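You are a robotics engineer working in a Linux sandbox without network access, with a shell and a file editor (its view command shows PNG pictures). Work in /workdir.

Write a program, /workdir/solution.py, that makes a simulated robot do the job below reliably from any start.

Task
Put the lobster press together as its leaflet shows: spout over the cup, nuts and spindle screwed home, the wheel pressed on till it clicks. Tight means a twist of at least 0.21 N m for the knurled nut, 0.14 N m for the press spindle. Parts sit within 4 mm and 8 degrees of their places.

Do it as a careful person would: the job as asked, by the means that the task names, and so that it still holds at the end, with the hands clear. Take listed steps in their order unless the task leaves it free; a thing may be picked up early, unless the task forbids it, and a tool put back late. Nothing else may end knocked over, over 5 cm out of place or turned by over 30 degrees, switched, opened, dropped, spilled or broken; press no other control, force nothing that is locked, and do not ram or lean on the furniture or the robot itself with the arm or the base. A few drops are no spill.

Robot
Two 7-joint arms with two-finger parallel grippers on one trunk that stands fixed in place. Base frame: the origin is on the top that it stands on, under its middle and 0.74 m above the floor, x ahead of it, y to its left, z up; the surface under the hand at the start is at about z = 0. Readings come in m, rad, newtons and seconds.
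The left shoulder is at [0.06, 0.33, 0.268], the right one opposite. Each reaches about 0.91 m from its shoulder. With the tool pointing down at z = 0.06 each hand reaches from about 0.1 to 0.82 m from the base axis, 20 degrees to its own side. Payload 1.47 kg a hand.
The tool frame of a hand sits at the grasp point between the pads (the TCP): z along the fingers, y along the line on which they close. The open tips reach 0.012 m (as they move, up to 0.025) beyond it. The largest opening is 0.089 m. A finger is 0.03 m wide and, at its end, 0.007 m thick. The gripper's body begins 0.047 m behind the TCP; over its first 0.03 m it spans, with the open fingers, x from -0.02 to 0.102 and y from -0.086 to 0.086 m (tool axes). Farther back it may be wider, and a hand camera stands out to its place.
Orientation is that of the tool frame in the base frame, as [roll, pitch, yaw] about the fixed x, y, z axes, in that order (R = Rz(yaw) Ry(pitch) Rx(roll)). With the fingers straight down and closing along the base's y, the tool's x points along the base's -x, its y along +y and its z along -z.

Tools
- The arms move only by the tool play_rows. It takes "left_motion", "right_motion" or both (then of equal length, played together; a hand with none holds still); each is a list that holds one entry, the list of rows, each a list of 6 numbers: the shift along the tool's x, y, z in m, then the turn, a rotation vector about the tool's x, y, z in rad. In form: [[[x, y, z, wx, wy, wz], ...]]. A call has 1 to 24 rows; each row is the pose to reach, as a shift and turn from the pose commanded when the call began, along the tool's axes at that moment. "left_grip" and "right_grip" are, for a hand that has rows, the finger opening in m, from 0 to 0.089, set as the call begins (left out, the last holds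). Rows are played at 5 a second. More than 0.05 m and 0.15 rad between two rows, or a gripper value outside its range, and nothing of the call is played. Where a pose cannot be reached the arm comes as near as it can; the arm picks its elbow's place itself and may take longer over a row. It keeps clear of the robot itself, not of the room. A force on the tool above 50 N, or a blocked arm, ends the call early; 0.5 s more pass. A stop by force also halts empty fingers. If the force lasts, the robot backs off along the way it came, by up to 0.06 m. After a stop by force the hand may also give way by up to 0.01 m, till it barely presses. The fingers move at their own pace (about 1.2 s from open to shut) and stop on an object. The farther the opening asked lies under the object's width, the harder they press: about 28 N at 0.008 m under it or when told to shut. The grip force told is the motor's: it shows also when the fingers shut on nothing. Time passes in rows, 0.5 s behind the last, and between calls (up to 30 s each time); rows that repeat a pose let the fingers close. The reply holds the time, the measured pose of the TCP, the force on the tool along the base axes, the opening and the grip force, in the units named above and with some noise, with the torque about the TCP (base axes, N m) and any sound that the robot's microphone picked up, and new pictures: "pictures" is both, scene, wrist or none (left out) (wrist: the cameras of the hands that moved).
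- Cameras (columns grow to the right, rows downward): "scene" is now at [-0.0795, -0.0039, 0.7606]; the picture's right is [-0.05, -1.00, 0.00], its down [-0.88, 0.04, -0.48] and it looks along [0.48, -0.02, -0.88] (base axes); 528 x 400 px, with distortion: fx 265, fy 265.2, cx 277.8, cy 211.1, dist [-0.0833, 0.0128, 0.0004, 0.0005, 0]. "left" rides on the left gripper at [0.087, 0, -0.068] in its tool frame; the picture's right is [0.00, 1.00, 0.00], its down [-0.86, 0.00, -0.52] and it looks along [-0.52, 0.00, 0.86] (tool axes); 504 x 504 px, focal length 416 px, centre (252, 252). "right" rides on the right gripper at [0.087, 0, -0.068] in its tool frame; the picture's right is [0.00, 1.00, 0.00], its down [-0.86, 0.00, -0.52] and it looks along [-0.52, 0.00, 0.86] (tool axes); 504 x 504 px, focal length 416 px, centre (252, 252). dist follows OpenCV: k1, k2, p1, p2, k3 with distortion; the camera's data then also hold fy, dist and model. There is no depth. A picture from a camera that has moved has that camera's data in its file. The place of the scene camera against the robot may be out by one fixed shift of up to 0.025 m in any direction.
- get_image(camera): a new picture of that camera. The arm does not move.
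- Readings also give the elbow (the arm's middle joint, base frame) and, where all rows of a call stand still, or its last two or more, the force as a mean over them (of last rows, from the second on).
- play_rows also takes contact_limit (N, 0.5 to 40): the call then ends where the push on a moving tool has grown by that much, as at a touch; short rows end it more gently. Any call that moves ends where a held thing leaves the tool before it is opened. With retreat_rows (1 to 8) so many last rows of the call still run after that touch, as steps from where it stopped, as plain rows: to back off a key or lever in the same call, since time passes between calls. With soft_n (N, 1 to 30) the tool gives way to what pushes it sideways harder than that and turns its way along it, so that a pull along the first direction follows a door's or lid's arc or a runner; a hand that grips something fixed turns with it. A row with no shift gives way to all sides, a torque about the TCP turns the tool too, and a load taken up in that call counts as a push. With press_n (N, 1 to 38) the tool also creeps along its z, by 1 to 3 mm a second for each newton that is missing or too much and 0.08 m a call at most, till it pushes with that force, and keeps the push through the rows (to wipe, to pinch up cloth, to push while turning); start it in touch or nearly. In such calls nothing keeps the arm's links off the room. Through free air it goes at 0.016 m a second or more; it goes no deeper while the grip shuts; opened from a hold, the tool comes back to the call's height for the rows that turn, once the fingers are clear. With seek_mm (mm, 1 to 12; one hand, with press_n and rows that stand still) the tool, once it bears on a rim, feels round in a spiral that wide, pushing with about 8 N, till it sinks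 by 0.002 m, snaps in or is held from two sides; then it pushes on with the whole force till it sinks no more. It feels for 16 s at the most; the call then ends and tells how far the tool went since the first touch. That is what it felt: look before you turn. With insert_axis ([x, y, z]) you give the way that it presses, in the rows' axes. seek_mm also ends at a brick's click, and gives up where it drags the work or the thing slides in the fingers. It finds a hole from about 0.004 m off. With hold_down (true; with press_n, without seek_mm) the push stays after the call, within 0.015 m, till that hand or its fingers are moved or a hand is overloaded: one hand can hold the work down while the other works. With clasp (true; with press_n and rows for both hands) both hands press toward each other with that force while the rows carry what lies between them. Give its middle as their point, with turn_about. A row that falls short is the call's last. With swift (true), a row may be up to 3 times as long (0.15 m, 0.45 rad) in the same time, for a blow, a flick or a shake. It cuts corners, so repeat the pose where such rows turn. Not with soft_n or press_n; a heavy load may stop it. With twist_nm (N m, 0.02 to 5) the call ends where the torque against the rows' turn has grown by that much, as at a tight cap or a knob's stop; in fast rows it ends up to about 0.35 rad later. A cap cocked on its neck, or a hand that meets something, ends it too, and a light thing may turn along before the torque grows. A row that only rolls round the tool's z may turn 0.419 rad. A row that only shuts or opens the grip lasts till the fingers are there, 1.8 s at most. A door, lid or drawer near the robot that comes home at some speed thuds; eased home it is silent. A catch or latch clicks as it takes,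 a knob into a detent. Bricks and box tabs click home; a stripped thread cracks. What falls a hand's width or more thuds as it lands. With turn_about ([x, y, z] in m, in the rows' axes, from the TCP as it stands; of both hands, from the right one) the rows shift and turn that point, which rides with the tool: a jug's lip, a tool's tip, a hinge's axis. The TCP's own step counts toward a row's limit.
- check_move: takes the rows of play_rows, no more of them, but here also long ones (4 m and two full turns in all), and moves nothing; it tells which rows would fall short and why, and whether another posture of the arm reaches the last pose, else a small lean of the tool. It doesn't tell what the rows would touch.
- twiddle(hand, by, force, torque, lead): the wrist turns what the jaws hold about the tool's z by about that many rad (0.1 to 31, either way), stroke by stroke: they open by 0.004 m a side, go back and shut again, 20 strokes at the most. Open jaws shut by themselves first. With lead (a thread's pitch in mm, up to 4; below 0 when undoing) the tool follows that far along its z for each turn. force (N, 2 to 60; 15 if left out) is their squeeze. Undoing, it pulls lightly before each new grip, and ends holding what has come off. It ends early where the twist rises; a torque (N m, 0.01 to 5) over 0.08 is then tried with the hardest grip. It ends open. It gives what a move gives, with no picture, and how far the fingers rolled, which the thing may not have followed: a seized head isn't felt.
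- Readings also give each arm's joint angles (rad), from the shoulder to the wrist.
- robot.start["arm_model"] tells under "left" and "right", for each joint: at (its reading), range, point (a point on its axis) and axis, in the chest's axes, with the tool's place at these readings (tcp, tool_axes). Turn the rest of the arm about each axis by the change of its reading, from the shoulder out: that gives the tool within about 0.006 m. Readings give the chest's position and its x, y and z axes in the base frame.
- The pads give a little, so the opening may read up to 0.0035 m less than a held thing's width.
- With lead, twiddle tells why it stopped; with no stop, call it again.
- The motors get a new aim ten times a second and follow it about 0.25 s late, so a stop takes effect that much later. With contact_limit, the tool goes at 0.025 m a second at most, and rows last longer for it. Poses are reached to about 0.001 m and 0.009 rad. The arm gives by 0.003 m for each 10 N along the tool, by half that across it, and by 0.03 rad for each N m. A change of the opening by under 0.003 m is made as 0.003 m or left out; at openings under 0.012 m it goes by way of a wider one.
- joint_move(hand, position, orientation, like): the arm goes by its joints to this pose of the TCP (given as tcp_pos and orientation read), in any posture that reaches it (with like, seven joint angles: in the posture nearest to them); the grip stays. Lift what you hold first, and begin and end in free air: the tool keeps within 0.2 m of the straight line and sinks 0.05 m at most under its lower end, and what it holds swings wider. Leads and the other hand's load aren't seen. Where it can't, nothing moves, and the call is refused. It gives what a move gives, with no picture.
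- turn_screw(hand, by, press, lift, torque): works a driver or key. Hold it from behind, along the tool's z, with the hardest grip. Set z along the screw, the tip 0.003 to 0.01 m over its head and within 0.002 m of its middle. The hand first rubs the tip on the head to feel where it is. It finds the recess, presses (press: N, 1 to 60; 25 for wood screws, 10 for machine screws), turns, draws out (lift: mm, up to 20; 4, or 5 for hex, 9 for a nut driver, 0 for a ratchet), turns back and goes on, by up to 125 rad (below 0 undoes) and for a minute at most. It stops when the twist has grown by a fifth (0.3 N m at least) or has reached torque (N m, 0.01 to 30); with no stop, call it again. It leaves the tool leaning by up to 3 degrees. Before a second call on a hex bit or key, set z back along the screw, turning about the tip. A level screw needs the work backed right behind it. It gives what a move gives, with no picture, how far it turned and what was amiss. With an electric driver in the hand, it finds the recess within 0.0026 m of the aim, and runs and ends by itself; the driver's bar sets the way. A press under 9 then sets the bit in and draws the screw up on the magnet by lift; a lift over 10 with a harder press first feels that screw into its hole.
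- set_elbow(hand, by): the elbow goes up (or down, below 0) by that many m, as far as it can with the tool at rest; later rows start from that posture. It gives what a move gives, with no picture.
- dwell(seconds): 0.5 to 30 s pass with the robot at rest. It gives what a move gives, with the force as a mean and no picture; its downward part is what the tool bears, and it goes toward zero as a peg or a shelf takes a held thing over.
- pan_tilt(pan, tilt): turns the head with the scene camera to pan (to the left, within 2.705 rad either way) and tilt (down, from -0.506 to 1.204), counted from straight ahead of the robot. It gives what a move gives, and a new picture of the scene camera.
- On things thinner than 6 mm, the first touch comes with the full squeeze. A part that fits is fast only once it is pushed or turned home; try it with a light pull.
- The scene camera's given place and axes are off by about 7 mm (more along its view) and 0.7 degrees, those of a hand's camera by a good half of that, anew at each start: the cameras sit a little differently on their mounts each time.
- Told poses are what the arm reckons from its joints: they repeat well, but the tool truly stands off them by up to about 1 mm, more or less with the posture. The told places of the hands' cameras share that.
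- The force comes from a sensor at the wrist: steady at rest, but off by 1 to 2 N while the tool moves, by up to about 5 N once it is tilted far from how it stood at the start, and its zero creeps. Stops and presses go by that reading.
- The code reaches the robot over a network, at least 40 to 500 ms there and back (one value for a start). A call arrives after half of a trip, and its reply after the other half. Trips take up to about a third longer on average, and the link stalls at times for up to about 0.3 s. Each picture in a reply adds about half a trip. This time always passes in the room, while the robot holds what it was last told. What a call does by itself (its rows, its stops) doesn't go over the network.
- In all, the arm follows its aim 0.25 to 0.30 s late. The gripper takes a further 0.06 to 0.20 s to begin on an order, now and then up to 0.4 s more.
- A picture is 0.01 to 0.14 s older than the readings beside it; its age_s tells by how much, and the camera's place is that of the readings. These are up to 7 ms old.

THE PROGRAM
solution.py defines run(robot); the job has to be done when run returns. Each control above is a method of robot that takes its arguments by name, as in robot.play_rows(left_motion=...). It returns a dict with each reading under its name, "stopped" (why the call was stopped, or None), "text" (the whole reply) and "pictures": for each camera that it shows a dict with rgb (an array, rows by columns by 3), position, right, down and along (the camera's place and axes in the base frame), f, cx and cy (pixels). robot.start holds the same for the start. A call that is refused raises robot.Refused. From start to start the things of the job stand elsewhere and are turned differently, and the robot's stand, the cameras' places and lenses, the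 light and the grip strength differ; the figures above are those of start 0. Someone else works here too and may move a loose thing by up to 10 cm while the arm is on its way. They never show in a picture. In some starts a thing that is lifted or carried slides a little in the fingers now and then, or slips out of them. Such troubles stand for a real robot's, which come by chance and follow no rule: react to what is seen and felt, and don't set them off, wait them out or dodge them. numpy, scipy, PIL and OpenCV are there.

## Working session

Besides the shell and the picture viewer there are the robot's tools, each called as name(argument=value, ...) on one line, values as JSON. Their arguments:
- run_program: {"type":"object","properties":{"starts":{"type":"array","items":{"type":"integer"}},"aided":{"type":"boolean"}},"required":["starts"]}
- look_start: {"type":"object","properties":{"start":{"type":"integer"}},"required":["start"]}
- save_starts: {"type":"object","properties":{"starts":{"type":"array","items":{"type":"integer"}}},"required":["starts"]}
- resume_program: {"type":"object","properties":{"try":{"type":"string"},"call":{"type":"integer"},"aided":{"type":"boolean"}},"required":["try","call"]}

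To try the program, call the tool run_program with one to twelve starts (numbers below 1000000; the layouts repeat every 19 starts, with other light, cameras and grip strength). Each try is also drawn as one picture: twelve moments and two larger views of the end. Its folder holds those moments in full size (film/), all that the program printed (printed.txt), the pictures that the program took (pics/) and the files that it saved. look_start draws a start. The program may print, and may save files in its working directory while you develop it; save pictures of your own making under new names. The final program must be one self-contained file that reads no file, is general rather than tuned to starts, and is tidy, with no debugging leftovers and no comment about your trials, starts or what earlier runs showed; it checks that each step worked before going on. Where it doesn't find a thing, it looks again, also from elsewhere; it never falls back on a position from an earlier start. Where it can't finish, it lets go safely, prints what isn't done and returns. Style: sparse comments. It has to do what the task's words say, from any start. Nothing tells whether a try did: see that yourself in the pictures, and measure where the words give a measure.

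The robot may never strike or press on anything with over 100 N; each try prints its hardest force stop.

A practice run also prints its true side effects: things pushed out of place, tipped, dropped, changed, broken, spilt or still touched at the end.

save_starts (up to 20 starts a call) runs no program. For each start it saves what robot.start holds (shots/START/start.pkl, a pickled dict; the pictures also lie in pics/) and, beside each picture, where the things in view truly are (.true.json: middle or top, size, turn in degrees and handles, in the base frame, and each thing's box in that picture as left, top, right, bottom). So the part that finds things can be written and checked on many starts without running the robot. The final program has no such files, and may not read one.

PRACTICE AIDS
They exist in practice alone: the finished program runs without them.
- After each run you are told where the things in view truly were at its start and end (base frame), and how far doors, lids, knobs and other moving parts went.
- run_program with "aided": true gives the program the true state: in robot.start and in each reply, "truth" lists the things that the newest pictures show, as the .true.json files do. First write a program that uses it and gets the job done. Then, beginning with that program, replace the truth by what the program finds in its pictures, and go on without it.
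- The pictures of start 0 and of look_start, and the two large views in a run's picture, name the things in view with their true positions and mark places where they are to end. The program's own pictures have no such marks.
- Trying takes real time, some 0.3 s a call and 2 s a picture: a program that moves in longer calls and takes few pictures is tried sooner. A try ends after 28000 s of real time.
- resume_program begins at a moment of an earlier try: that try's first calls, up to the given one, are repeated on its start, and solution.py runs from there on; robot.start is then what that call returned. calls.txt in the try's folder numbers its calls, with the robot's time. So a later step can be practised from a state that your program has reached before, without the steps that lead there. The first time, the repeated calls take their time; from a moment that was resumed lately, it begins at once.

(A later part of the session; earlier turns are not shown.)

run_program(starts=[69,74,88,93,95,97,98,102,104,106,108,111], aided=true)

```text
start 69: the program ran to its end; ended at 1438 s after 520 calls; force stops 0; side effects: none; picture: runs/034_start69/film.png
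truly, at the start (base frame, m): juice pot middle [0.281, 0.189, 0.033], turned 90.0 degrees; strainer basket middle [0.403, 0.323, 0.041], turned -60.0 degrees; press ram middle [0.201, 0.344, 0.049], turned -96.0 degrees; sauce cup middle [0.06, 0.182, 0.016], turned -81.0 degrees; column foot middle [0.269, -0.309, 0.017], turned 3.0 degrees; fluted column middle [0.335, -0.17, 0.058], turned -90.0 degrees; column foot middle [0.25, -0.45, 0.009], turned 104.0 degrees; fluted column middle [0.335, -0.23, 0.058], turned -90.0 degrees; press bridge middle [0.169, -0.25, 0.017], turned -90.0 degrees; knurled nut middle [0.226, -0.22, 0.021], turned -138.0 degrees; knurled nut middle [0.058, -0.215, 0.013], turned 136.0 degrees; press spindle middle [0.392, -0.005, 0.029], turned 153.0 degrees; hand wheel middle [0.375, -0.332, 0.02], turned 71.0 degrees; lobster press leaflet middle [0.529, -0.028, 0.133], turned -89.0 degrees; parts board middle [0.255, -0.25, 0.019], turned -90.0 degrees
truly, at the end (base frame, m): juice pot middle [0.272, 0.005, 0.053], turned -91.0 degrees; strainer basket middle [0.287, 0.004, 0.065], turned -80.0 degrees; press ram middle [0.286, 0.005, 0.077], turned -106.0 degrees; sauce cup middle [0.204, 0.003, 0.036], turned -17.0 degrees; column foot middle [0.286, 0.084, 0.029], turned 113.0 degrees; fluted column middle [0.286, 0.085, 0.088], turned -90.0 degrees; column foot middle [0.287, -0.076, 0.029], turned -3.0 degrees; fluted column middle [0.287, -0.076, 0.088], turned -90.0 degrees; press bridge middle [0.286, 0.004, 0.147], turned -90.0 degrees; knurled nut middle [0.286, 0.084, 0.168], turned -157.0 degrees; knurled nut middle [0.286, -0.076, 0.168], turned 104.0 degrees; press spindle middle [0.286, 0.004, 0.157], turned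 116.0 degrees; hand wheel middle [0.286, 0.004, 0.185], turned 89.0 degrees
The foot: the foot had to be set down elsewhere first. # 189
The foot: the foot had to be set down elsewhere first. # 212
The foot: is no longer where it was. # 222
The foot: the foot had to be set down elsewhere first. # 252
The press is put together. # 520

start 74: the program ran to its end; ended at 1219 s after 416 calls; force stops 0; side effects: none; picture: runs/034_start74/film.png
truly, at the start (base frame, m): juice pot middle [0.348, 0.151, 0.033], turned -58.0 degrees; strainer basket middle [0.452, 0.335, 0.041], turned 34.0 degrees; press ram middle [0.271, 0.336, 0.049], turned 132.0 degrees; sauce cup middle [0.144, 0.002, 0.016], turned 7.0 degrees; column foot middle [0.116, 0.066, 0.009], turned -160.0 degrees; fluted column middle [0.407, -0.144, 0.058], turned -87.0 degrees; column foot middle [0.292, -0.302, 0.017], turned -135.0 degrees; fluted column middle [0.41, -0.204, 0.058], turned -87.0 degrees; press bridge middle [0.239, -0.132, 0.017], turned 170.0 degrees; knurled nut middle [0.095, -0.176, 0.013], turned -168.0 degrees; knurled nut middle [0.248, -0.438, 0.013], turned 107.0 degrees; press spindle middle [0.414, -0.03, 0.029], turned -3.0 degrees; hand wheel middle [0.431, -0.296, 0.022], turned 75.0 degrees; lobster press leaflet middle [0.578, 0.03, 0.133], turned -89.0 degrees; parts board middle [0.331, -0.228, 0.019], turned -87.0 degrees
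truly, at the end (base frame, m): juice pot middle [0.322, 0.004, 0.053], turned -90.0 degrees; strainer basket middle [0.337, 0.004, 0.065], turned 63.0 degrees; press ram middle [0.336, 0.003, 0.077], turned 113.0 degrees; sauce cup middle [0.255, 0.004, 0.036], turned -3.0 degrees; column foot middle [0.336, 0.085, 0.029], turned -130.0 degrees; fluted column middle [0.336, 0.084, 0.088], turned -78.0 degrees; column foot middle [0.336, -0.077, 0.029], turned 5.0 degrees; fluted column middle [0.336, -0.076, 0.088], turned -87.0 degrees; press bridge middle [0.336, 0.005, 0.147], turned 90.0 degrees; knurled nut middle [0.336, 0.084, 0.168], turned -170.0 degrees; knurled nut middle [0.336, -0.076, 0.168], turned 82.0 degrees; hand wheel middle [0.336, 0.005, 0.185], turned 89.0 degrees
The press is put together. # 416

start 88: the program ran to its end; ended at 1415 s after 511 calls; force stops 0; side effects: none; picture: runs/034_start88/film.png
truly, at the start (base frame, m): juice pot middle [0.281, 0.189, 0.033], turned 90.0 degrees; strainer basket middle [0.403, 0.323, 0.041], turned -60.0 degrees; press ram middle [0.201, 0.344, 0.049], turned -96.0 degrees; sauce cup middle [0.06, 0.182, 0.016], turned -81.0 degrees; column foot middle [0.269, -0.309, 0.017], turned 3.0 degrees; fluted column middle [0.335, -0.17, 0.058], turned -90.0 degrees; fluted column middle [0.335, -0.23, 0.058], turned -90.0 degrees; press bridge middle [0.169, -0.25, 0.017], turned -90.0 degrees; knurled nut middle [0.226, -0.22, 0.021], turned -138.0 degrees; knurled nut middle [0.058, -0.215, 0.013], turned 136.0 degrees; press spindle middle [0.392, -0.005, 0.029], turned 153.0 degrees; hand wheel middle [0.375, -0.332, 0.02], turned 71.0 degrees; lobster press leaflet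 middle [0.529, -0.028, 0.133], turned -89.0 degrees; parts board middle [0.255, -0.25, 0.019], turned -90.0 degrees
truly, at the end (base frame, m): juice pot middle [0.272, 0.005, 0.053], turned -90.0 degrees; strainer basket middle [0.286, 0.004, 0.065], turned -80.0 degrees; press ram middle [0.286, 0.004, 0.077], turned -106.0 degrees; sauce cup middle [0.204, 0.003, 0.036], turned -21.0 degrees; column foot middle [0.286, 0.085, 0.029], turned 112.0 degrees; fluted column middle [0.286, 0.084, 0.088], turned -90.0 degrees; column foot middle [0.287, -0.076, 0.029], turned 58.0 degrees; fluted column middle [0.287, -0.076, 0.088], turned -90.0 degrees; press bridge middle [0.286, 0.004, 0.147], turned -90.0 degrees; knurled nut middle [0.286, 0.084, 0.168], turned -159.0 degrees; knurled nut middle [0.286, -0.076, 0.168], turned 108.0 degrees; press spindle middle [0.286, 0.004, 0.157], turned 116.0 degrees; hand wheel middle [0.286, 0.004, 0.185], turned 90.0 degrees
The foot: the foot had to be set down elsewhere first. # 185
The foot: the foot had to be set down elsewhere first. # 208
The foot: is no longer where it was. # 218
The foot: the foot had to be set down elsewhere first. # 248
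The press is put together. # 511

start 93: the program ran to its end; ended at 1268 s after 434 calls; force stops 0; side effects: none; picture: runs/034_start93/film.png
truly, at the start (base frame, m): juice pot middle [0.348, 0.151, 0.033], turned -58.0 degrees; strainer basket middle [0.452, 0.335, 0.041], turned 34.0 degrees; press ram middle [0.271, 0.336, 0.049], turned 132.0 degrees; sauce cup middle [0.144, 0.002, 0.016], turned 7.0 degrees; column foot middle [0.116, 0.066, 0.009], turned -160.0 degrees; fluted column middle [0.407, -0.144, 0.058], turned -87.0 degrees; column foot middle [0.292, -0.302, 0.017], turned -135.0 degrees; fluted column middle [0.41, -0.204, 0.058], turned -87.0 degrees; press bridge middle [0.239, -0.132, 0.017], turned 170.0 degrees; knurled nut middle [0.095, -0.176, 0.013], turned -168.0 degrees; press spindle middle [0.414, -0.03, 0.029], turned -3.0 degrees; hand wheel middle [0.431, -0.296, 0.022], turned 75.0 degrees; lobster press leaflet middle [0.578, 0.031, 0.133], turned -89.0 degrees; parts board middle [0.331, -0.228, 0.019], turned -87.0 degrees
truly, at the end (base frame, m): juice pot middle [0.321, 0.004, 0.053], turned -89.0 degrees; strainer basket middle [0.337, 0.003, 0.065], turned 64.0 degrees; press ram middle [0.337, 0.003, 0.077], turned 112.0 degrees; sauce cup middle [0.254, 0.004, 0.036], turned -3.0 degrees; column foot middle [0.335, 0.084, 0.029], turned -149.0 degrees; fluted column middle [0.335, 0.084, 0.088], turned -86.0 degrees; column foot middle [0.336, -0.077, 0.029], turned -18.0 degrees; fluted column middle [0.336, -0.076, 0.088], turned -87.0 degrees; press bridge middle [0.336, 0.004, 0.147], turned 90.0 degrees; knurled nut middle [0.336, 0.084, 0.168], turned -170.0 degrees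; knurled nut middle [0.336, -0.076, 0.168], turned 38.0 degrees; press spindle middle [0.336, 0.004, 0.157], turned -51.0 degrees; hand wheel middle [0.336, 0.004, 0.185], turned 87.0 degrees
The foot: is no longer where it was. # 161
The press is put together. # 434

start 95: the program ran to its end; ended at 1197 s after 425 calls; force stops 0; side effects: none; picture: runs/034_start95/film.png
truly, at the start (base frame, m): juice pot middle [0.39, 0.245, 0.033], turned -28.0 degrees; strainer basket middle [0.463, 0.413, 0.041], turned -158.0 degrees; press ram middle [0.278, 0.39, 0.049], turned -132.0 degrees; sauce cup middle [0.149, 0.093, 0.016], turned 6.0 degrees; column foot middle [0.392, -0.283, 0.017], turned -138.0 degrees; fluted column middle [0.415, -0.142, 0.058], turned -91.0 degrees; column foot middle [0.219, 0.099, 0.009], turned 83.0 degrees; fluted column middle [0.413, -0.202, 0.058], turned -91.0 degrees; press bridge middle [0.173, -0.17, 0.009], turned -85.0 degrees; knurled nut middle [0.253, -0.055, 0.013], turned 127.0 degrees; knurled nut middle [0.55, -0.223, 0.013], turned 85.0 degrees; press spindle middle [0.468, -0.053, 0.029], turned -169.0 degrees; hand wheel middle [0.268, -0.368, 0.015], turned -25.0 degrees; parts board middle [0.333, -0.22, 0.019], turned -91.0 degrees; lobster press leaflet middle [0.619, 0.095, 0.133], turned -87.0 degrees
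truly, at the end (base frame, m): juice pot middle [0.371, 0.054, 0.053], turned -89.0 degrees; strainer basket middle [0.386, 0.053, 0.065], turned -179.0 degrees; press ram middle [0.386, 0.053, 0.077], turned -131.0 degrees; sauce cup middle [0.304, 0.054, 0.036], turned 47.0 degrees; column foot middle [0.386, 0.134, 0.029], turned 22.0 degrees; fluted column middle [0.386, 0.134, 0.088], turned -91.0 degrees; column foot middle [0.386, -0.027, 0.029], turned 83.0 degrees; fluted column middle [0.386, -0.026, 0.088], turned -91.0 degrees; press bridge middle [0.386, 0.054, 0.147], turned -90.0 degrees; knurled nut middle [0.386, -0.026, 0.168], turned 104.0 degrees; knurled nut middle [0.386, 0.134, 0.168], turned 66.0 degrees; press spindle middle [0.386, 0.054, 0.157], turned -117.0 degrees; hand wheel middle [0.386, 0.054, 0.185], turned -30.0 degrees; parts board middle [0.333, -0.22, 0.019], turned -91.0 degrees
The press is put together. # 425

start 97: the program ran to its end; ended at 1441 s after 488 calls; force stops 0; side effects: none; picture: runs/034_start97/film.png
truly, at the start (base frame, m): juice pot middle [0.419, 0.02, 0.033], turned -164.0 degrees; strainer basket middle [0.285, 0.235, 0.041], turned -96.0 degrees; press ram middle [0.217, -0.044, 0.049], turned 152.0 degrees; sauce cup middle [0.099, 0.031, 0.016], turned 161.0 degrees; column foot middle [0.468, -0.321, 0.009], turned -98.0 degrees; fluted column middle [0.446, -0.378, 0.058], turned -90.0 degrees; column foot middle [0.187, -0.168, 0.009], turned 0.0 degrees; fluted column middle [0.446, -0.438, 0.058], turned -90.0 degrees; knurled nut middle [0.47, -0.263, 0.013], turned 177.0 degrees; knurled nut middle [0.313, -0.612, 0.013], turned 172.0 degrees; hand wheel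 middle [0.483, -0.536, 0.02], turned 165.0 degrees; parts board middle [0.366, -0.458, 0.019], turned -90.0 degrees; lobster press leaflet middle [0.611, -0.247, 0.133], turned -90.0 degrees
truly, at the end (base frame, m): juice pot middle [0.372, -0.195, 0.053], turned -90.0 degrees; strainer basket middle [0.387, -0.196, 0.065], turned -86.0 degrees; press ram middle [0.386, -0.196, 0.077], turned 153.0 degrees; sauce cup middle [0.304, -0.196, 0.036], turned 130.0 degrees; column foot middle [0.386, -0.276, 0.029], turned -107.0 degrees; fluted column middle [0.386, -0.276, 0.088], turned -90.0 degrees; column foot middle [0.386, -0.116, 0.029], turned 2.0 degrees; fluted column middle [0.387, -0.116, 0.088], turned -90.0 degrees; press bridge middle [0.387, -0.196, 0.147], turned -90.0 degrees; knurled nut middle [0.386, -0.116, 0.168], turned 154.0 degrees; knurled nut middle [0.386, -0.276, 0.168], turned 150.0 degrees; press spindle middle [0.387, -0.196, 0.157], turned -28.0 degrees; hand wheel middle [0.387, -0.196, 0.185], turned -150.0 degrees; parts board middle [0.366, -0.458, 0.019], turned -90.0 degrees; spinach layer middle [0.314, 0.54, 0.013], turned -90.0 degrees
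The foot: the foot had to be set down elsewhere first. # 183
The nut: the wheel had to be set down elsewhere first. # 339
The nut: is no longer where it was. # 346
The press is put together. # 488

start 98: the program ran to its end; ended at 1459 s after 486 calls; force stops 0; side effects: none; picture: runs/034_start98/film.png
truly, at the start (base frame, m): juice pot middle [0.191, 0.04, 0.033], turned 84.0 degrees; strainer basket middle [0.564, 0.328, 0.041], turned -130.0 degrees; press ram middle [0.294, 0.277, 0.049], turned -8.0 degrees; sauce cup middle [0.278, 0.19, 0.016], turned 154.0 degrees; column foot middle [0.412, 0.194, 0.009], turned 35.0 degrees; fluted column middle [0.446, -0.128, 0.058], turned -90.0 degrees; column foot middle [0.219, -0.076, 0.009], turned 97.0 degrees; fluted column middle [0.446, -0.188, 0.058], turned -90.0 degrees; press bridge middle [0.28, -0.208, 0.017], turned -90.0 degrees; knurled nut middle [0.404, -0.373, 0.013], turned -22.0 degrees; knurled nut middle [0.352, -0.25, 0.021], turned 90.0 degrees; press spindle middle [0.182, -0.207, 0.029], turned -60.0 degrees; hand wheel middle [0.485, -0.279, 0.02], turned 83.0 degrees; lobster press leaflet middle [0.615, 0.027, 0.133], turned -86.0 degrees; parts board middle [0.366, -0.208, 0.019], turned -90.0 degrees
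truly, at the end (base frame, m): juice pot middle [0.372, 0.054, 0.053], turned -91.0 degrees; strainer basket middle [0.386, 0.053, 0.065], turned -141.0 degrees; press ram middle [0.387, 0.054, 0.077], turned -8.0 degrees; sauce cup middle [0.304, 0.054, 0.036], turned -146.0 degrees; column foot middle [0.386, 0.133, 0.029], turned 35.0 degrees; fluted column middle [0.386, 0.133, 0.088], turned -89.0 degrees; column foot middle [0.386, -0.027, 0.029], turned -136.0 degrees; fluted column middle [0.386, -0.026, 0.088], turned -95.0 degrees; press bridge middle [0.386, 0.054, 0.147], turned -90.0 degrees; knurled nut middle [0.386, 0.134, 0.168], turned -44.0 degrees; knurled nut middle [0.386, -0.026, 0.168], turned 80.0 degrees; press spindle middle [0.386, 0.054, 0.157], turned -127.0 degrees; hand wheel middle [0.386, 0.054, 0.185], turned 89.0 degrees; parts board middle [0.366, -0.208, 0.019], turned -90.0 degrees
The basket: is no longer where it was. # 87
The foot: slipped out of the fingers. # 174
The column: slipped out of the fingers. # 240
The press is put together. # 486

start 102: the program ran to its end; ended at 1328 s after 427 calls; force stops 0; side effects: none; picture: runs/034_start102/film.png
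truly, at the start (base frame, m): juice pot middle [0.352, 0.157, 0.033], turned -173.0 degrees; strainer basket middle [0.529, 0.218, 0.041], turned -80.0 degrees; press ram middle [0.357, 0.338, 0.049], turned 87.0 degrees; sauce cup middle [0.237, 0.173, 0.016], turned -66.0 degrees; column foot middle [0.191, -0.049, 0.009], turned 27.0 degrees; fluted column middle [0.446, -0.232, 0.058], turned -90.0 degrees; column foot middle [0.251, 0.075, 0.009], turned -151.0 degrees; fluted column middle [0.446, -0.292, 0.058], turned -90.0 degrees; press bridge middle [0.297, -0.452, 0.015], turned 78.0 degrees; knurled nut middle [0.159, -0.11, 0.013], turned 159.0 degrees; knurled nut middle [0.244, -0.112, 0.013], turned 49.0 degrees; press spindle middle [0.39, -0.512, 0.029], turned 105.0 degrees; hand wheel middle [0.507, -0.393, 0.015], turned 98.0 degrees; parts board middle [0.366, -0.313, 0.019], turned -90.0 degrees; lobster press leaflet middle [0.597, -0.072, 0.133], turned -88.0 degrees
truly, at the end (base frame, m): juice pot middle [0.371, -0.045, 0.053], turned -91.0 degrees; strainer basket middle [0.386, -0.046, 0.065], turned -81.0 degrees; press ram middle [0.387, -0.046, 0.077], turned 86.0 degrees; sauce cup middle [0.303, -0.046, 0.036], turned -76.0 degrees; column foot middle [0.387, 0.034, 0.029], turned 148.0 degrees; fluted column middle [0.386, 0.034, 0.088], turned -89.0 degrees; column foot middle [0.386, -0.127, 0.029], turned -72.0 degrees; fluted column middle [0.387, -0.126, 0.088], turned -90.0 degrees; press bridge middle [0.387, -0.045, 0.147], turned 90.0 degrees; knurled nut middle [0.386, 0.034, 0.168], turned 145.0 degrees; knurled nut middle [0.386, -0.126, 0.168], turned 22.0 degrees; press spindle middle [0.387, -0.045, 0.157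], turned 69.0 degrees; hand wheel middle [0.387, -0.045, 0.185], turned 90.0 degrees; parts board middle [0.366, -0.313, 0.019], turned -90.0 degrees
The press is put together. # 427

start 104: the program ran to its end; ended at 1445 s after 507 calls; force stops 0; side effects: none; picture: runs/034_start104/film.png
truly, at the start (base frame, m): juice pot middle [0.372, 0.355, 0.033], turned -131.0 degrees; strainer basket middle [0.233, 0.303, 0.041], turned 0.0 degrees; press ram middle [0.062, 0.111, 0.049], turned 147.0 degrees; sauce cup middle [0.225, 0.215, 0.016], turned -134.0 degrees; fluted column middle [0.346, -0.128, 0.058], turned -90.0 degrees; column foot middle [0.364, -0.021, 0.009], turned -105.0 degrees; fluted column middle [0.346, -0.188, 0.058], turned -90.0 degrees; press bridge middle [0.186, -0.185, 0.017], turned -69.0 degrees; knurled nut middle [0.152, 0.07, 0.013], turned 91.0 degrees; knurled nut middle [0.102, -0.112, 0.013], turned 58.0 degrees; press spindle middle [0.047, -0.22, 0.029], turned 160.0 degrees; hand wheel middle [0.495, -0.302, 0.014], turned 106.0 degrees; lobster press leaflet middle [0.521, 0.013, 0.133], turned -92.0 degrees; parts board middle [0.266, -0.208, 0.019], turned -90.0 degrees
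truly, at the end (base frame, m): juice pot middle [0.271, 0.054, 0.053], turned -90.0 degrees; strainer basket middle [0.286, 0.055, 0.065], turned -1.0 degrees; press ram middle [0.287, 0.054, 0.077], turned 148.0 degrees; sauce cup middle [0.204, 0.054, 0.036], turned 166.0 degrees; column foot middle [0.285, 0.133, 0.029], turned -15.0 degrees; fluted column middle [0.286, 0.134, 0.088], turned -90.0 degrees; column foot middle [0.286, -0.026, 0.029], turned -89.0 degrees; fluted column middle [0.287, -0.026, 0.088], turned -90.0 degrees; press bridge middle [0.286, 0.054, 0.147], turned -90.0 degrees; knurled nut middle [0.286, -0.026, 0.168], turned 72.0 degrees; knurled nut middle [0.286, 0.134, 0.168], turned 32.0 degrees; press spindle middle [0.286, 0.054, 0.157], turned 176.0 degrees; hand wheel middle [0.495, -0.239, 0.014], turned 115.0 degrees
The foot: slipped out of the fingers. # 174
The nut: slipped out of the fingers. # 285
The wheel: slipped out of the fingers. # 427
The wheel: can't be grasped as it lies. # 434
The wheel: can't be grasped as it lies. # 440
The wheel: can't be grasped as it lies. # 446
The wheel: can't be grasped as it lies. # 452
The wheel: can't be grasped as it lies. # 458
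The wheel: can't be grasped as it lies. # 464
The wheel: can't be grasped as it lies. # 470
The wheel: can't be grasped as it lies. # 476
The wheel: can't be grasped as it lies. # 482
The wheel: can't be grasped as it lies. # 488
The wheel: can't be grasped as it lies. # 494
The wheel: can't be grasped as it lies. # 500
The wheel: can't be grasped as it lies. # 506
Giving up: the wheel could not be put in place. # 506
Not done: wheel. # 507

start 106: the program ran to its end; ended at 1314 s after 439 calls; force stops 0; side effects: none; picture: runs/034_start106/film.png
truly, at the start (base frame, m): juice pot middle [0.302, 0.256, 0.033], turned 84.0 degrees; strainer basket middle [0.445, 0.374, 0.041], turned 180.0 degrees; press ram middle [0.183, 0.45, 0.049], turned 61.0 degrees; sauce cup middle [0.47, 0.114, 0.016], turned -129.0 degrees; column foot middle [0.209, 0.138, 0.009], turned -166.0 degrees; fluted column middle [0.446, -0.078, 0.058], turned -90.0 degrees; column foot middle [0.389, -0.346, 0.009], turned 56.0 degrees; fluted column middle [0.446, -0.138, 0.058], turned -90.0 degrees; press bridge middle [0.146, -0.048, 0.009], turned 64.0 degrees; knurled nut middle [0.187, -0.248, 0.013], turned 124.0 degrees; knurled nut middle [0.243, -0.336, 0.013], turned -133.0 degrees; press spindle middle [0.351, -0.013, 0.029], turned 82.0 degrees; hand wheel middle [0.418, -0.213, 0.022], turned -90.0 degrees; lobster press leaflet middle [0.628, 0.133, 0.133], turned -89.0 degrees
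truly, at the end (base frame, m): juice pot middle [0.372, 0.104, 0.053], turned -90.0 degrees; strainer basket middle [0.386, 0.104, 0.065], turned -161.0 degrees; press ram middle [0.386, 0.104, 0.077], turned 40.0 degrees; sauce cup middle [0.304, 0.105, 0.036], turned -128.0 degrees; column foot middle [0.386, 0.184, 0.029], turned -26.0 degrees; fluted column middle [0.385, 0.024, 0.088], turned -89.0 degrees; column foot middle [0.386, 0.024, 0.029], turned -174.0 degrees; fluted column middle [0.386, 0.184, 0.088], turned -120.0 degrees; press bridge middle [0.386, 0.104, 0.147], turned 90.0 degrees; knurled nut middle [0.386, 0.024, 0.168], turned 104.0 degrees; knurled nut middle [0.386, 0.184, 0.168], turned -165.0 degrees; press spindle middle [0.386, 0.104, 0.157], turned 5.0 degrees; hand wheel middle [0.386, 0.104, 0.185], turned -90.0 degrees; parts board middle [0.366, -0.158, 0.019], turned -90.0 degrees
The press is put together. # 439

start 108: the program ran to its end; ended at 1092 s after 513 calls; force stops 0; side effects: none; picture: runs/034_start108/film.png
truly, at the start (base frame, m): juice pot middle [0.452, 0.332, 0.033], turned 3.0 degrees; strainer basket middle [0.179, 0.466, 0.041], turned 109.0 degrees; press ram middle [0.179, 0.101, 0.049], turned 26.0 degrees; sauce cup middle [0.352, 0.331, 0.016], turned 131.0 degrees; column foot middle [0.641, -0.192, 0.009], turned -103.0 degrees; fluted column middle [0.446, -0.078, 0.058], turned -90.0 degrees; column foot middle [0.164, 0.009, 0.009], turned -22.0 degrees; fluted column middle [0.446, -0.138, 0.058], turned -90.0 degrees; press bridge middle [0.33, -0.328, 0.009], turned -14.0 degrees; knurled nut middle [0.354, -0.02, 0.013], turned 19.0 degrees; knurled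 nut middle [0.156, -0.101, 0.013], turned -73.0 degrees; press spindle middle [0.456, 0.126, 0.029], turned -15.0 degrees; hand wheel middle [0.418, -0.213, 0.022], turned -90.0 degrees; lobster press leaflet middle [0.62, 0.101, 0.133], turned -91.0 degrees; parts board middle [0.366, -0.158, 0.019], turned -90.0 degrees
truly, at the end (base frame, m): juice pot middle [0.372, 0.104, 0.053], turned -90.0 degrees; strainer basket middle [0.386, 0.104, 0.065], turned 108.0 degrees; press ram middle [0.386, 0.104, 0.077], turned 26.0 degrees; sauce cup middle [0.305, 0.104, 0.036], turned 131.0 degrees; column foot middle [0.387, 0.024, 0.029], turned -64.0 degrees; fluted column middle [0.386, 0.025, 0.088], turned -70.0 degrees; column foot middle [0.387, 0.184, 0.029], turned 55.0 degrees; fluted column middle [0.386, 0.184, 0.088], turned -122.0 degrees; press bridge middle [0.386, 0.103, 0.147], turned -90.0 degrees; knurled nut middle [0.414, -0.019, 0.012], turned 141.0 degrees; knurled nut middle [0.386, 0.184, 0.168], turned -98.0 degrees; press spindle middle [0.456, 0.126, 0.029], turned -15.0 degrees; hand wheel middle [0.418, -0.213, 0.022], turned -90.0 degrees; parts board middle [0.366, -0.158, 0.019], turned -90.0 degrees
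The foot: is no longer where it was. # 155
The nut: slipped out of the fingers. # 352
The nut: lies otherwise than it seemed. # 363
The nut: lies otherwise than it seemed. # 368
The nut: is no longer where it was. # 372
The nut: is no longer where it was. # 400
The nut: can't be grasped as it lies. # 423
The nut: lies otherwise than it seemed. # 437
The nut: lies otherwise than it seemed. # 441
The nut: is no longer where it was. # 448
The nut: is no longer where it was. # 459
The nut: is no longer where it was. # 477
The nut: lies otherwise than it seemed. # 489
The nut: is no longer where it was. # 496
The nut: lies otherwise than it seemed. # 511
Giving up: the nut could not be put in place. # 511
Not done: nut, spindle, wheel. # 513

start 111: the program ran to its end; ended at 1475 s after 464 calls; force stops 0; side effects: none; picture: runs/034_start111/film.png
truly, at the start (base frame, m): juice pot middle [0.365, 0.155, 0.033], turned -70.0 degrees; strainer basket middle [0.292, 0.348, 0.041], turned -56.0 degrees; press ram middle [0.226, 0.108, 0.049], turned -165.0 degrees; sauce cup middle [0.076, 0.111, 0.016], turned -125.0 degrees; column foot middle [0.416, -0.032, 0.009], turned -5.0 degrees; fluted column middle [0.419, -0.278, 0.058], turned -89.0 degrees; column foot middle [0.445, -0.38, 0.017], turned -96.0 degrees; fluted column middle [0.42, -0.338, 0.058], turned -89.0 degrees; press bridge middle [0.179, -0.42, 0.014], turned 6.0 degrees; knurled nut middle [0.329, -0.181, 0.013], turned 24.0 degrees; knurled nut middle [0.267, -0.197, 0.013], turned -111.0 degrees; press spindle middle [0.497, -0.279, 0.029], turned 100.0 degrees; hand wheel middle [0.082, -0.176, 0.014], turned 83.0 degrees; lobster press leaflet middle [0.573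, -0.031, 0.133], turned -90.0 degrees; parts board middle [0.34, -0.359, 0.019], turned -89.0 degrees
truly, at the end (base frame, m): juice pot middle [0.322, -0.046, 0.053], turned -90.0 degrees; strainer basket middle [0.337, -0.046, 0.065], turned -55.0 degrees; press ram middle [0.336, -0.045, 0.077], turned -165.0 degrees; sauce cup middle [0.254, -0.046, 0.036], turned -57.0 degrees; column foot middle [0.336, -0.126, 0.029], turned -26.0 degrees; fluted column middle [0.336, 0.034, 0.088], turned -89.0 degrees; column foot middle [0.336, 0.034, 0.029], turned 34.0 degrees; fluted column middle [0.336, -0.126, 0.088], turned -90.0 degrees; press bridge middle [0.336, -0.047, 0.147], turned 90.0 degrees; knurled nut middle [0.336, -0.126, 0.168], turned -2.0 degrees; knurled nut middle [0.336, 0.034, 0.168], turned -131.0 degrees; press spindle middle [0.336, -0.047, 0.157], turned 114.0 degrees; hand wheel middle [0.336, -0.047, 0.185], turned 89.0 degrees; parts board middle [0.34, -0.359, 0.019], turned -89.0 degrees
The cup: is no longer where it was. # 44
The foot: the foot had to be set down elsewhere first. # 199
The press is put together. # 464
```

```bash
cd /workdir && grep -n "wheel" runs/034_start104/log.txt | cut -c1-260 | head -40; ls runs/034_start104 | tr '\n' ' ' | cut -c1-1500
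```

```text
7:  search views 7 9 cpu 33.044 t 86.7 [('bridge', [186.4, -184.6, 16.8], 0.001, 0.801), ('column', [346.0, -127.5, 58.1], 0.001, 0.748), ('nut', [152.1, 70.0, 12.0], 0.0, 0.867), ('foot', [363.9, -20.2, 9.4], 0.0, 0.836), ('cup', [225.4, 214.6, 15.1], 0.0, 0.
169:== wheel right cost 0.234 lean 0.0 True # 415
174:!! The wheel: slipped out of the fingers. # 427
175:  search views 72 73 cpu 4.801 t 1300.9 [('wheel', [494.8, -238.8, 14.8], 3.131, 0.78)] missing []
176:!! The wheel: can't be grasped as it lies. # 434
177:  search views 74 75 cpu 3.506 t 1312.4 [('wheel', [494.4, -239.0, 15.0], 3.131, 0.782)] missing []
178:!! The wheel: can't be grasped as it lies. # 440
179:  search views 76 77 cpu 3.337 t 1324.6 [('wheel', [494.9, -238.6, 14.5], 3.138, 0.8)] missing []
180:!! The wheel: can't be grasped as it lies. # 446
181:  search views 78 79 cpu 2.975 t 1340.4 [('wheel', [494.7, -238.6, 14.4], 3.139, 0.767)] missing []
182:!! The wheel: can't be grasped as it lies. # 452
183:  search views 80 81 cpu 2.711 t 1355.2 [('wheel', [494.8, -238.8, 14.2], 3.136, 0.765)] missing []
184:!! The wheel: can't be grasped as it lies. # 458
185:  search views 82 83 cpu 3.039 t 1365.5 [('wheel', [494.6, -238.5, 14.4], 3.135, 0.797)] missing []
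186:!! The wheel: can't be grasped as it lies. # 464
187:  search views 84 85 cpu 3.083 t 1376.1 [('wheel', [494.7, -238.9, 14.3], 3.136, 0.791)] missing []
188:!! The wheel: can't be grasped as it lies. # 470
189:  search views 86 87 cpu 2.615 t 1386.1 [('wheel', [495.2, -238.4, 12.9], 3.138, 0.781)] missing []
190:!! The wheel: can't be grasped as it lies. # 476
191:  search views 88 89 cpu 2.881 t 1396.3 [('wheel', [494.9, -238.4, 13.9], 3.138, 0.8)] missing []
192:!! The wheel: can't be grasped as it lies. # 482
193:  search views 90 91 cpu 2.966 t 1407.5 [('wheel', [495.4, -238.5, 13.4], 3.137, 0.776)] missing []
194:!! The wheel: can't be grasped as it lies. # 488
195:  search views 92 93 cpu 2.944 t 1417.2 [('wheel', [494.9, -238.6, 14.1], 3.136, 0.773)] missing []
196:!! The wheel: can't be grasped as it lies. # 494
197:  search views 94 95 cpu 2.982 t 1429.4 [('wheel', [495.4, -238.1, 13.4], 3.135, 0.789)] missing []
198:!! The wheel: can't be grasped as it lies. # 500
199:  search views 96 97 cpu 3.198 t 1440.0 [('wheel', [495.0, -238.7, 13.7], 3.138, 0.79)] missing []
200:!! The wheel: can't be grasped as it lies. # 506
201:!! Giving up: the wheel could not be put in place. # 506
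202:!! Not done: wheel. # 507
calls.txt film film.png log.txt pics printed.txt s032.pkl s055.pkl s084.pkl s108.pkl s135.pkl s162.pkl s181.pkl s205.pkl s231.pkl s253.pkl s276.pkl s294.pkl s332.pkl s373.pkl s415.pkl solution.py v001.pkl v002.pkl v003.pkl v004.pkl v005.pkl v006.pkl v007.pkl v008.pkl v009.pkl v010.pkl v011.pkl v012.pkl v013.pkl v014.pkl v015.pkl v016.pkl v017.pkl v018.pkl v019.pkl v020.pkl v021.pkl v022.pkl v023.pkl v024.pkl v025.pkl v026.pkl v027.pkl v028.pkl v029.pkl v030.pkl v031.pkl v032.pkl v033.pkl v034.pkl v035.pkl v036.pkl v037.pkl v038.pkl v039.pkl v040.pkl v041.pkl v042.pkl v043.pkl v044.pkl v045.pkl v046.pkl v047.pkl v048.pkl v049.pkl v050.pkl v051.pkl v052.pkl v053.pkl v054.pkl v055.pkl v056.pkl v057.pkl v058.pkl v059.pkl v060.pkl v061.pkl v062.pkl v063.pkl v064.pkl v065.pkl v066.pkl v067.pkl v068.pkl v069.pkl v070.pkl v071.pkl v072.pkl v073.pkl v074.pkl v075.pkl v076.pkl v077.pkl v078.pkl v079.pkl v080.pkl v081.pkl v082.pkl v083.pkl v084.pkl v085.pkl v086.pkl v087.pkl v088.pkl v089.pkl v090.pkl v091.pkl v092.pkl v093.pkl v094.pkl v095.pkl v096.pkl v097.pkl 
```

```bash
cd /workdir && n=$(grep -n "== nut" runs/034_start108/log.txt | sed -n 2p | cut -d: -f1); sed -n "$n,\$p" runs/034_start108/log.txt | cut -c1-260
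```

```text
== nut left cost 3.077 lean 0.6 True # 341
   confirm [-0.2, -1.0, 1.0] 0.772 [0.7721] 0.0 1.0 60
   confirm [0.0016, 0.5615, -0.8494] 0.668 [0.7006, 0.6238] 0.001 1.0 61
    gripped # 350 t 807.7 [0.3, -0.2, 0.9] [-2.0, -0.0, -0.0] F [0.0, 0.6, 0.3] gap 28.5 []
  call 352 play_rows t 811.6 stopped in row 7 (left hand): the held thing left the tool; the commanded pose is now the measured one thud
!! The nut: slipped out of the fingers. # 352
  search views 62 63 cpu 2.754 t 821.8 [('nut', [415.4, -21.2, 15.9], 0.527, 0.681)] missing []
== nut left cost 1.782 lean 0.0 True # 359
   confirm [0.5, -2.2, 1.9] 0.628 [0.6281] 0.628 1.0 64
!! The nut: lies otherwise than it seemed. # 363
== nut left cost 1.241 lean 0.0 True # 363
   confirm [0.14, 0.397, -0.5193] 0.593 [0.6284, 0.5523] 0.684 1.0 65
!! The nut: lies otherwise than it seemed. # 368
== nut left cost 1.752 lean 0.0 True # 368
   confirm [0.4, 1.5, -1.8] 0.525 [0.5639, 0.5644, 0.4284] 0.784 1.0 66
!! The nut: is no longer where it was. # 372
  search views 67 72 cpu 5.942 t 873.5 [('nut', [416.3, -21.1, 16.1], 0.495, 0.616)] missing []
== nut left cost 1.396 lean 0.0 True # 393
   confirm [-0.3, -4.4, 2.9] 0.617 [0.6169] 0.592 1.0 73
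   confirm [0.2, 1.2, -1.4] 0.474 [0.5861, 0.371] 0.612 1.0 74
!! The nut: is no longer where it was. # 400
  search views 75 81 cpu 9.382 t 932.7 [('nut', [414.3, -19.3, 12.9], 2.31, 0.617)] missing []
!! The nut: can't be grasped as it lies. # 423
  swing 430 None [0.0715, -0.0019, -0.071, 0.0018, -0.0019, -0.0026, 0.0007]
  search views 82 84 cpu 3.669 t 955.6 [('nut', [416.1, -20.8, 17.1], 0.338, 0.687)] missing []
== nut left cost 2.574 lean 0.0 True # 433
   confirm [0.1, 3.9, -3.8] 0.649 [0.6485] 0.305 1.0 85
!! The nut: lies otherwise than it seemed. # 437
== nut left cost 3.582 lean 0.6 True # 437
   confirm [-0.1, -2.6, 3.7] 0.539 [0.5395, 0.5286] 0.14 1.0 86
!! The nut: lies otherwise than it seemed. # 441
== nut left cost 2.85 lean 0.6 True # 441
   confirm [-0.0501, -0.5402, 0.7775] 0.55 [0.539, 0.5492, 0.5404] 0.141 1.0 87
   confirm [-0.0264, 0.2178, -0.3031] 0.495 [0.5432, 0.5403, 0.5248, 0.352] 0.141 1.0 88
!! The nut: is no longer where it was. # 448
  search views 89 90 cpu 3.047 t 994.1 [('nut', [416.5, -20.9, 18.4], 0.387, 0.675)] missing []
== nut left cost 1.262 lean 0.0 True # 455
   confirm [0.2, -2.9, -6.0] 0.434 [0.434] 0.0 1.0 91
!! The nut: is no longer where it was. # 459
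  swing 465 None [-0.0472, 0.0001, 0.072, 0.0027, -0.033, -0.0013, 0.015]
  search views 92 94 cpu 4.559 t 1015.9 [('nut', [416.7, -20.6, 14.8], 0.522, 0.634)] missing []
== nut left cost 1.376 lean 0.0 True # 470
   confirm [-0.4, -3.0, 2.7] 0.602 [0.6017] 0.606 1.0 95
   confirm [0.1, 1.3, -2.2] 0.465 [0.5506, 0.3882] 0.695 1.0 96
!! The nut: is no longer where it was. # 477
  swing 483 None [0.0847, 0.0051, -0.093, -0.0064, 0.017, 0.0068, -0.011]
  search views 97 98 cpu 3.303 t 1039.7 [('nut', [415.1, -19.9, 16.5], 0.339, 0.698)] missing []
== nut left cost 2.864 lean 0.6 True # 485
   confirm [0.4789, 0.1163, -0.3147] 0.542 [0.5424] 0.131 1.0 99
!! The nut: lies otherwise than it seemed. # 489
== nut left cost 2.767 lean 0.6 True # 489
   confirm [0.3, -0.8, 1.3] 0.518 [0.5172, 0.51] 0.154 1.0 100
   confirm [-0.1822, -0.0091, 0.1252] 0.47 [0.4766, 0.5189, 0.3979] 0.2 1.0 101
!! The nut: is no longer where it was. # 496
  search views 102 104 cpu 4.902 t 1076.8 [('nut', [414.7, -20.3, 18.4], 0.335, 0.625)] missing []
== nut left cost 2.548 lean 0.6 True # 507
   confirm [1.0, 0.2, -0.6] 0.557 [0.5566] 0.125 1.0 105
!! The nut: lies otherwise than it seemed. # 511
!! Giving up: the nut could not be put in place. # 511
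!! Not done: nut, spindle, wheel. # 513
```

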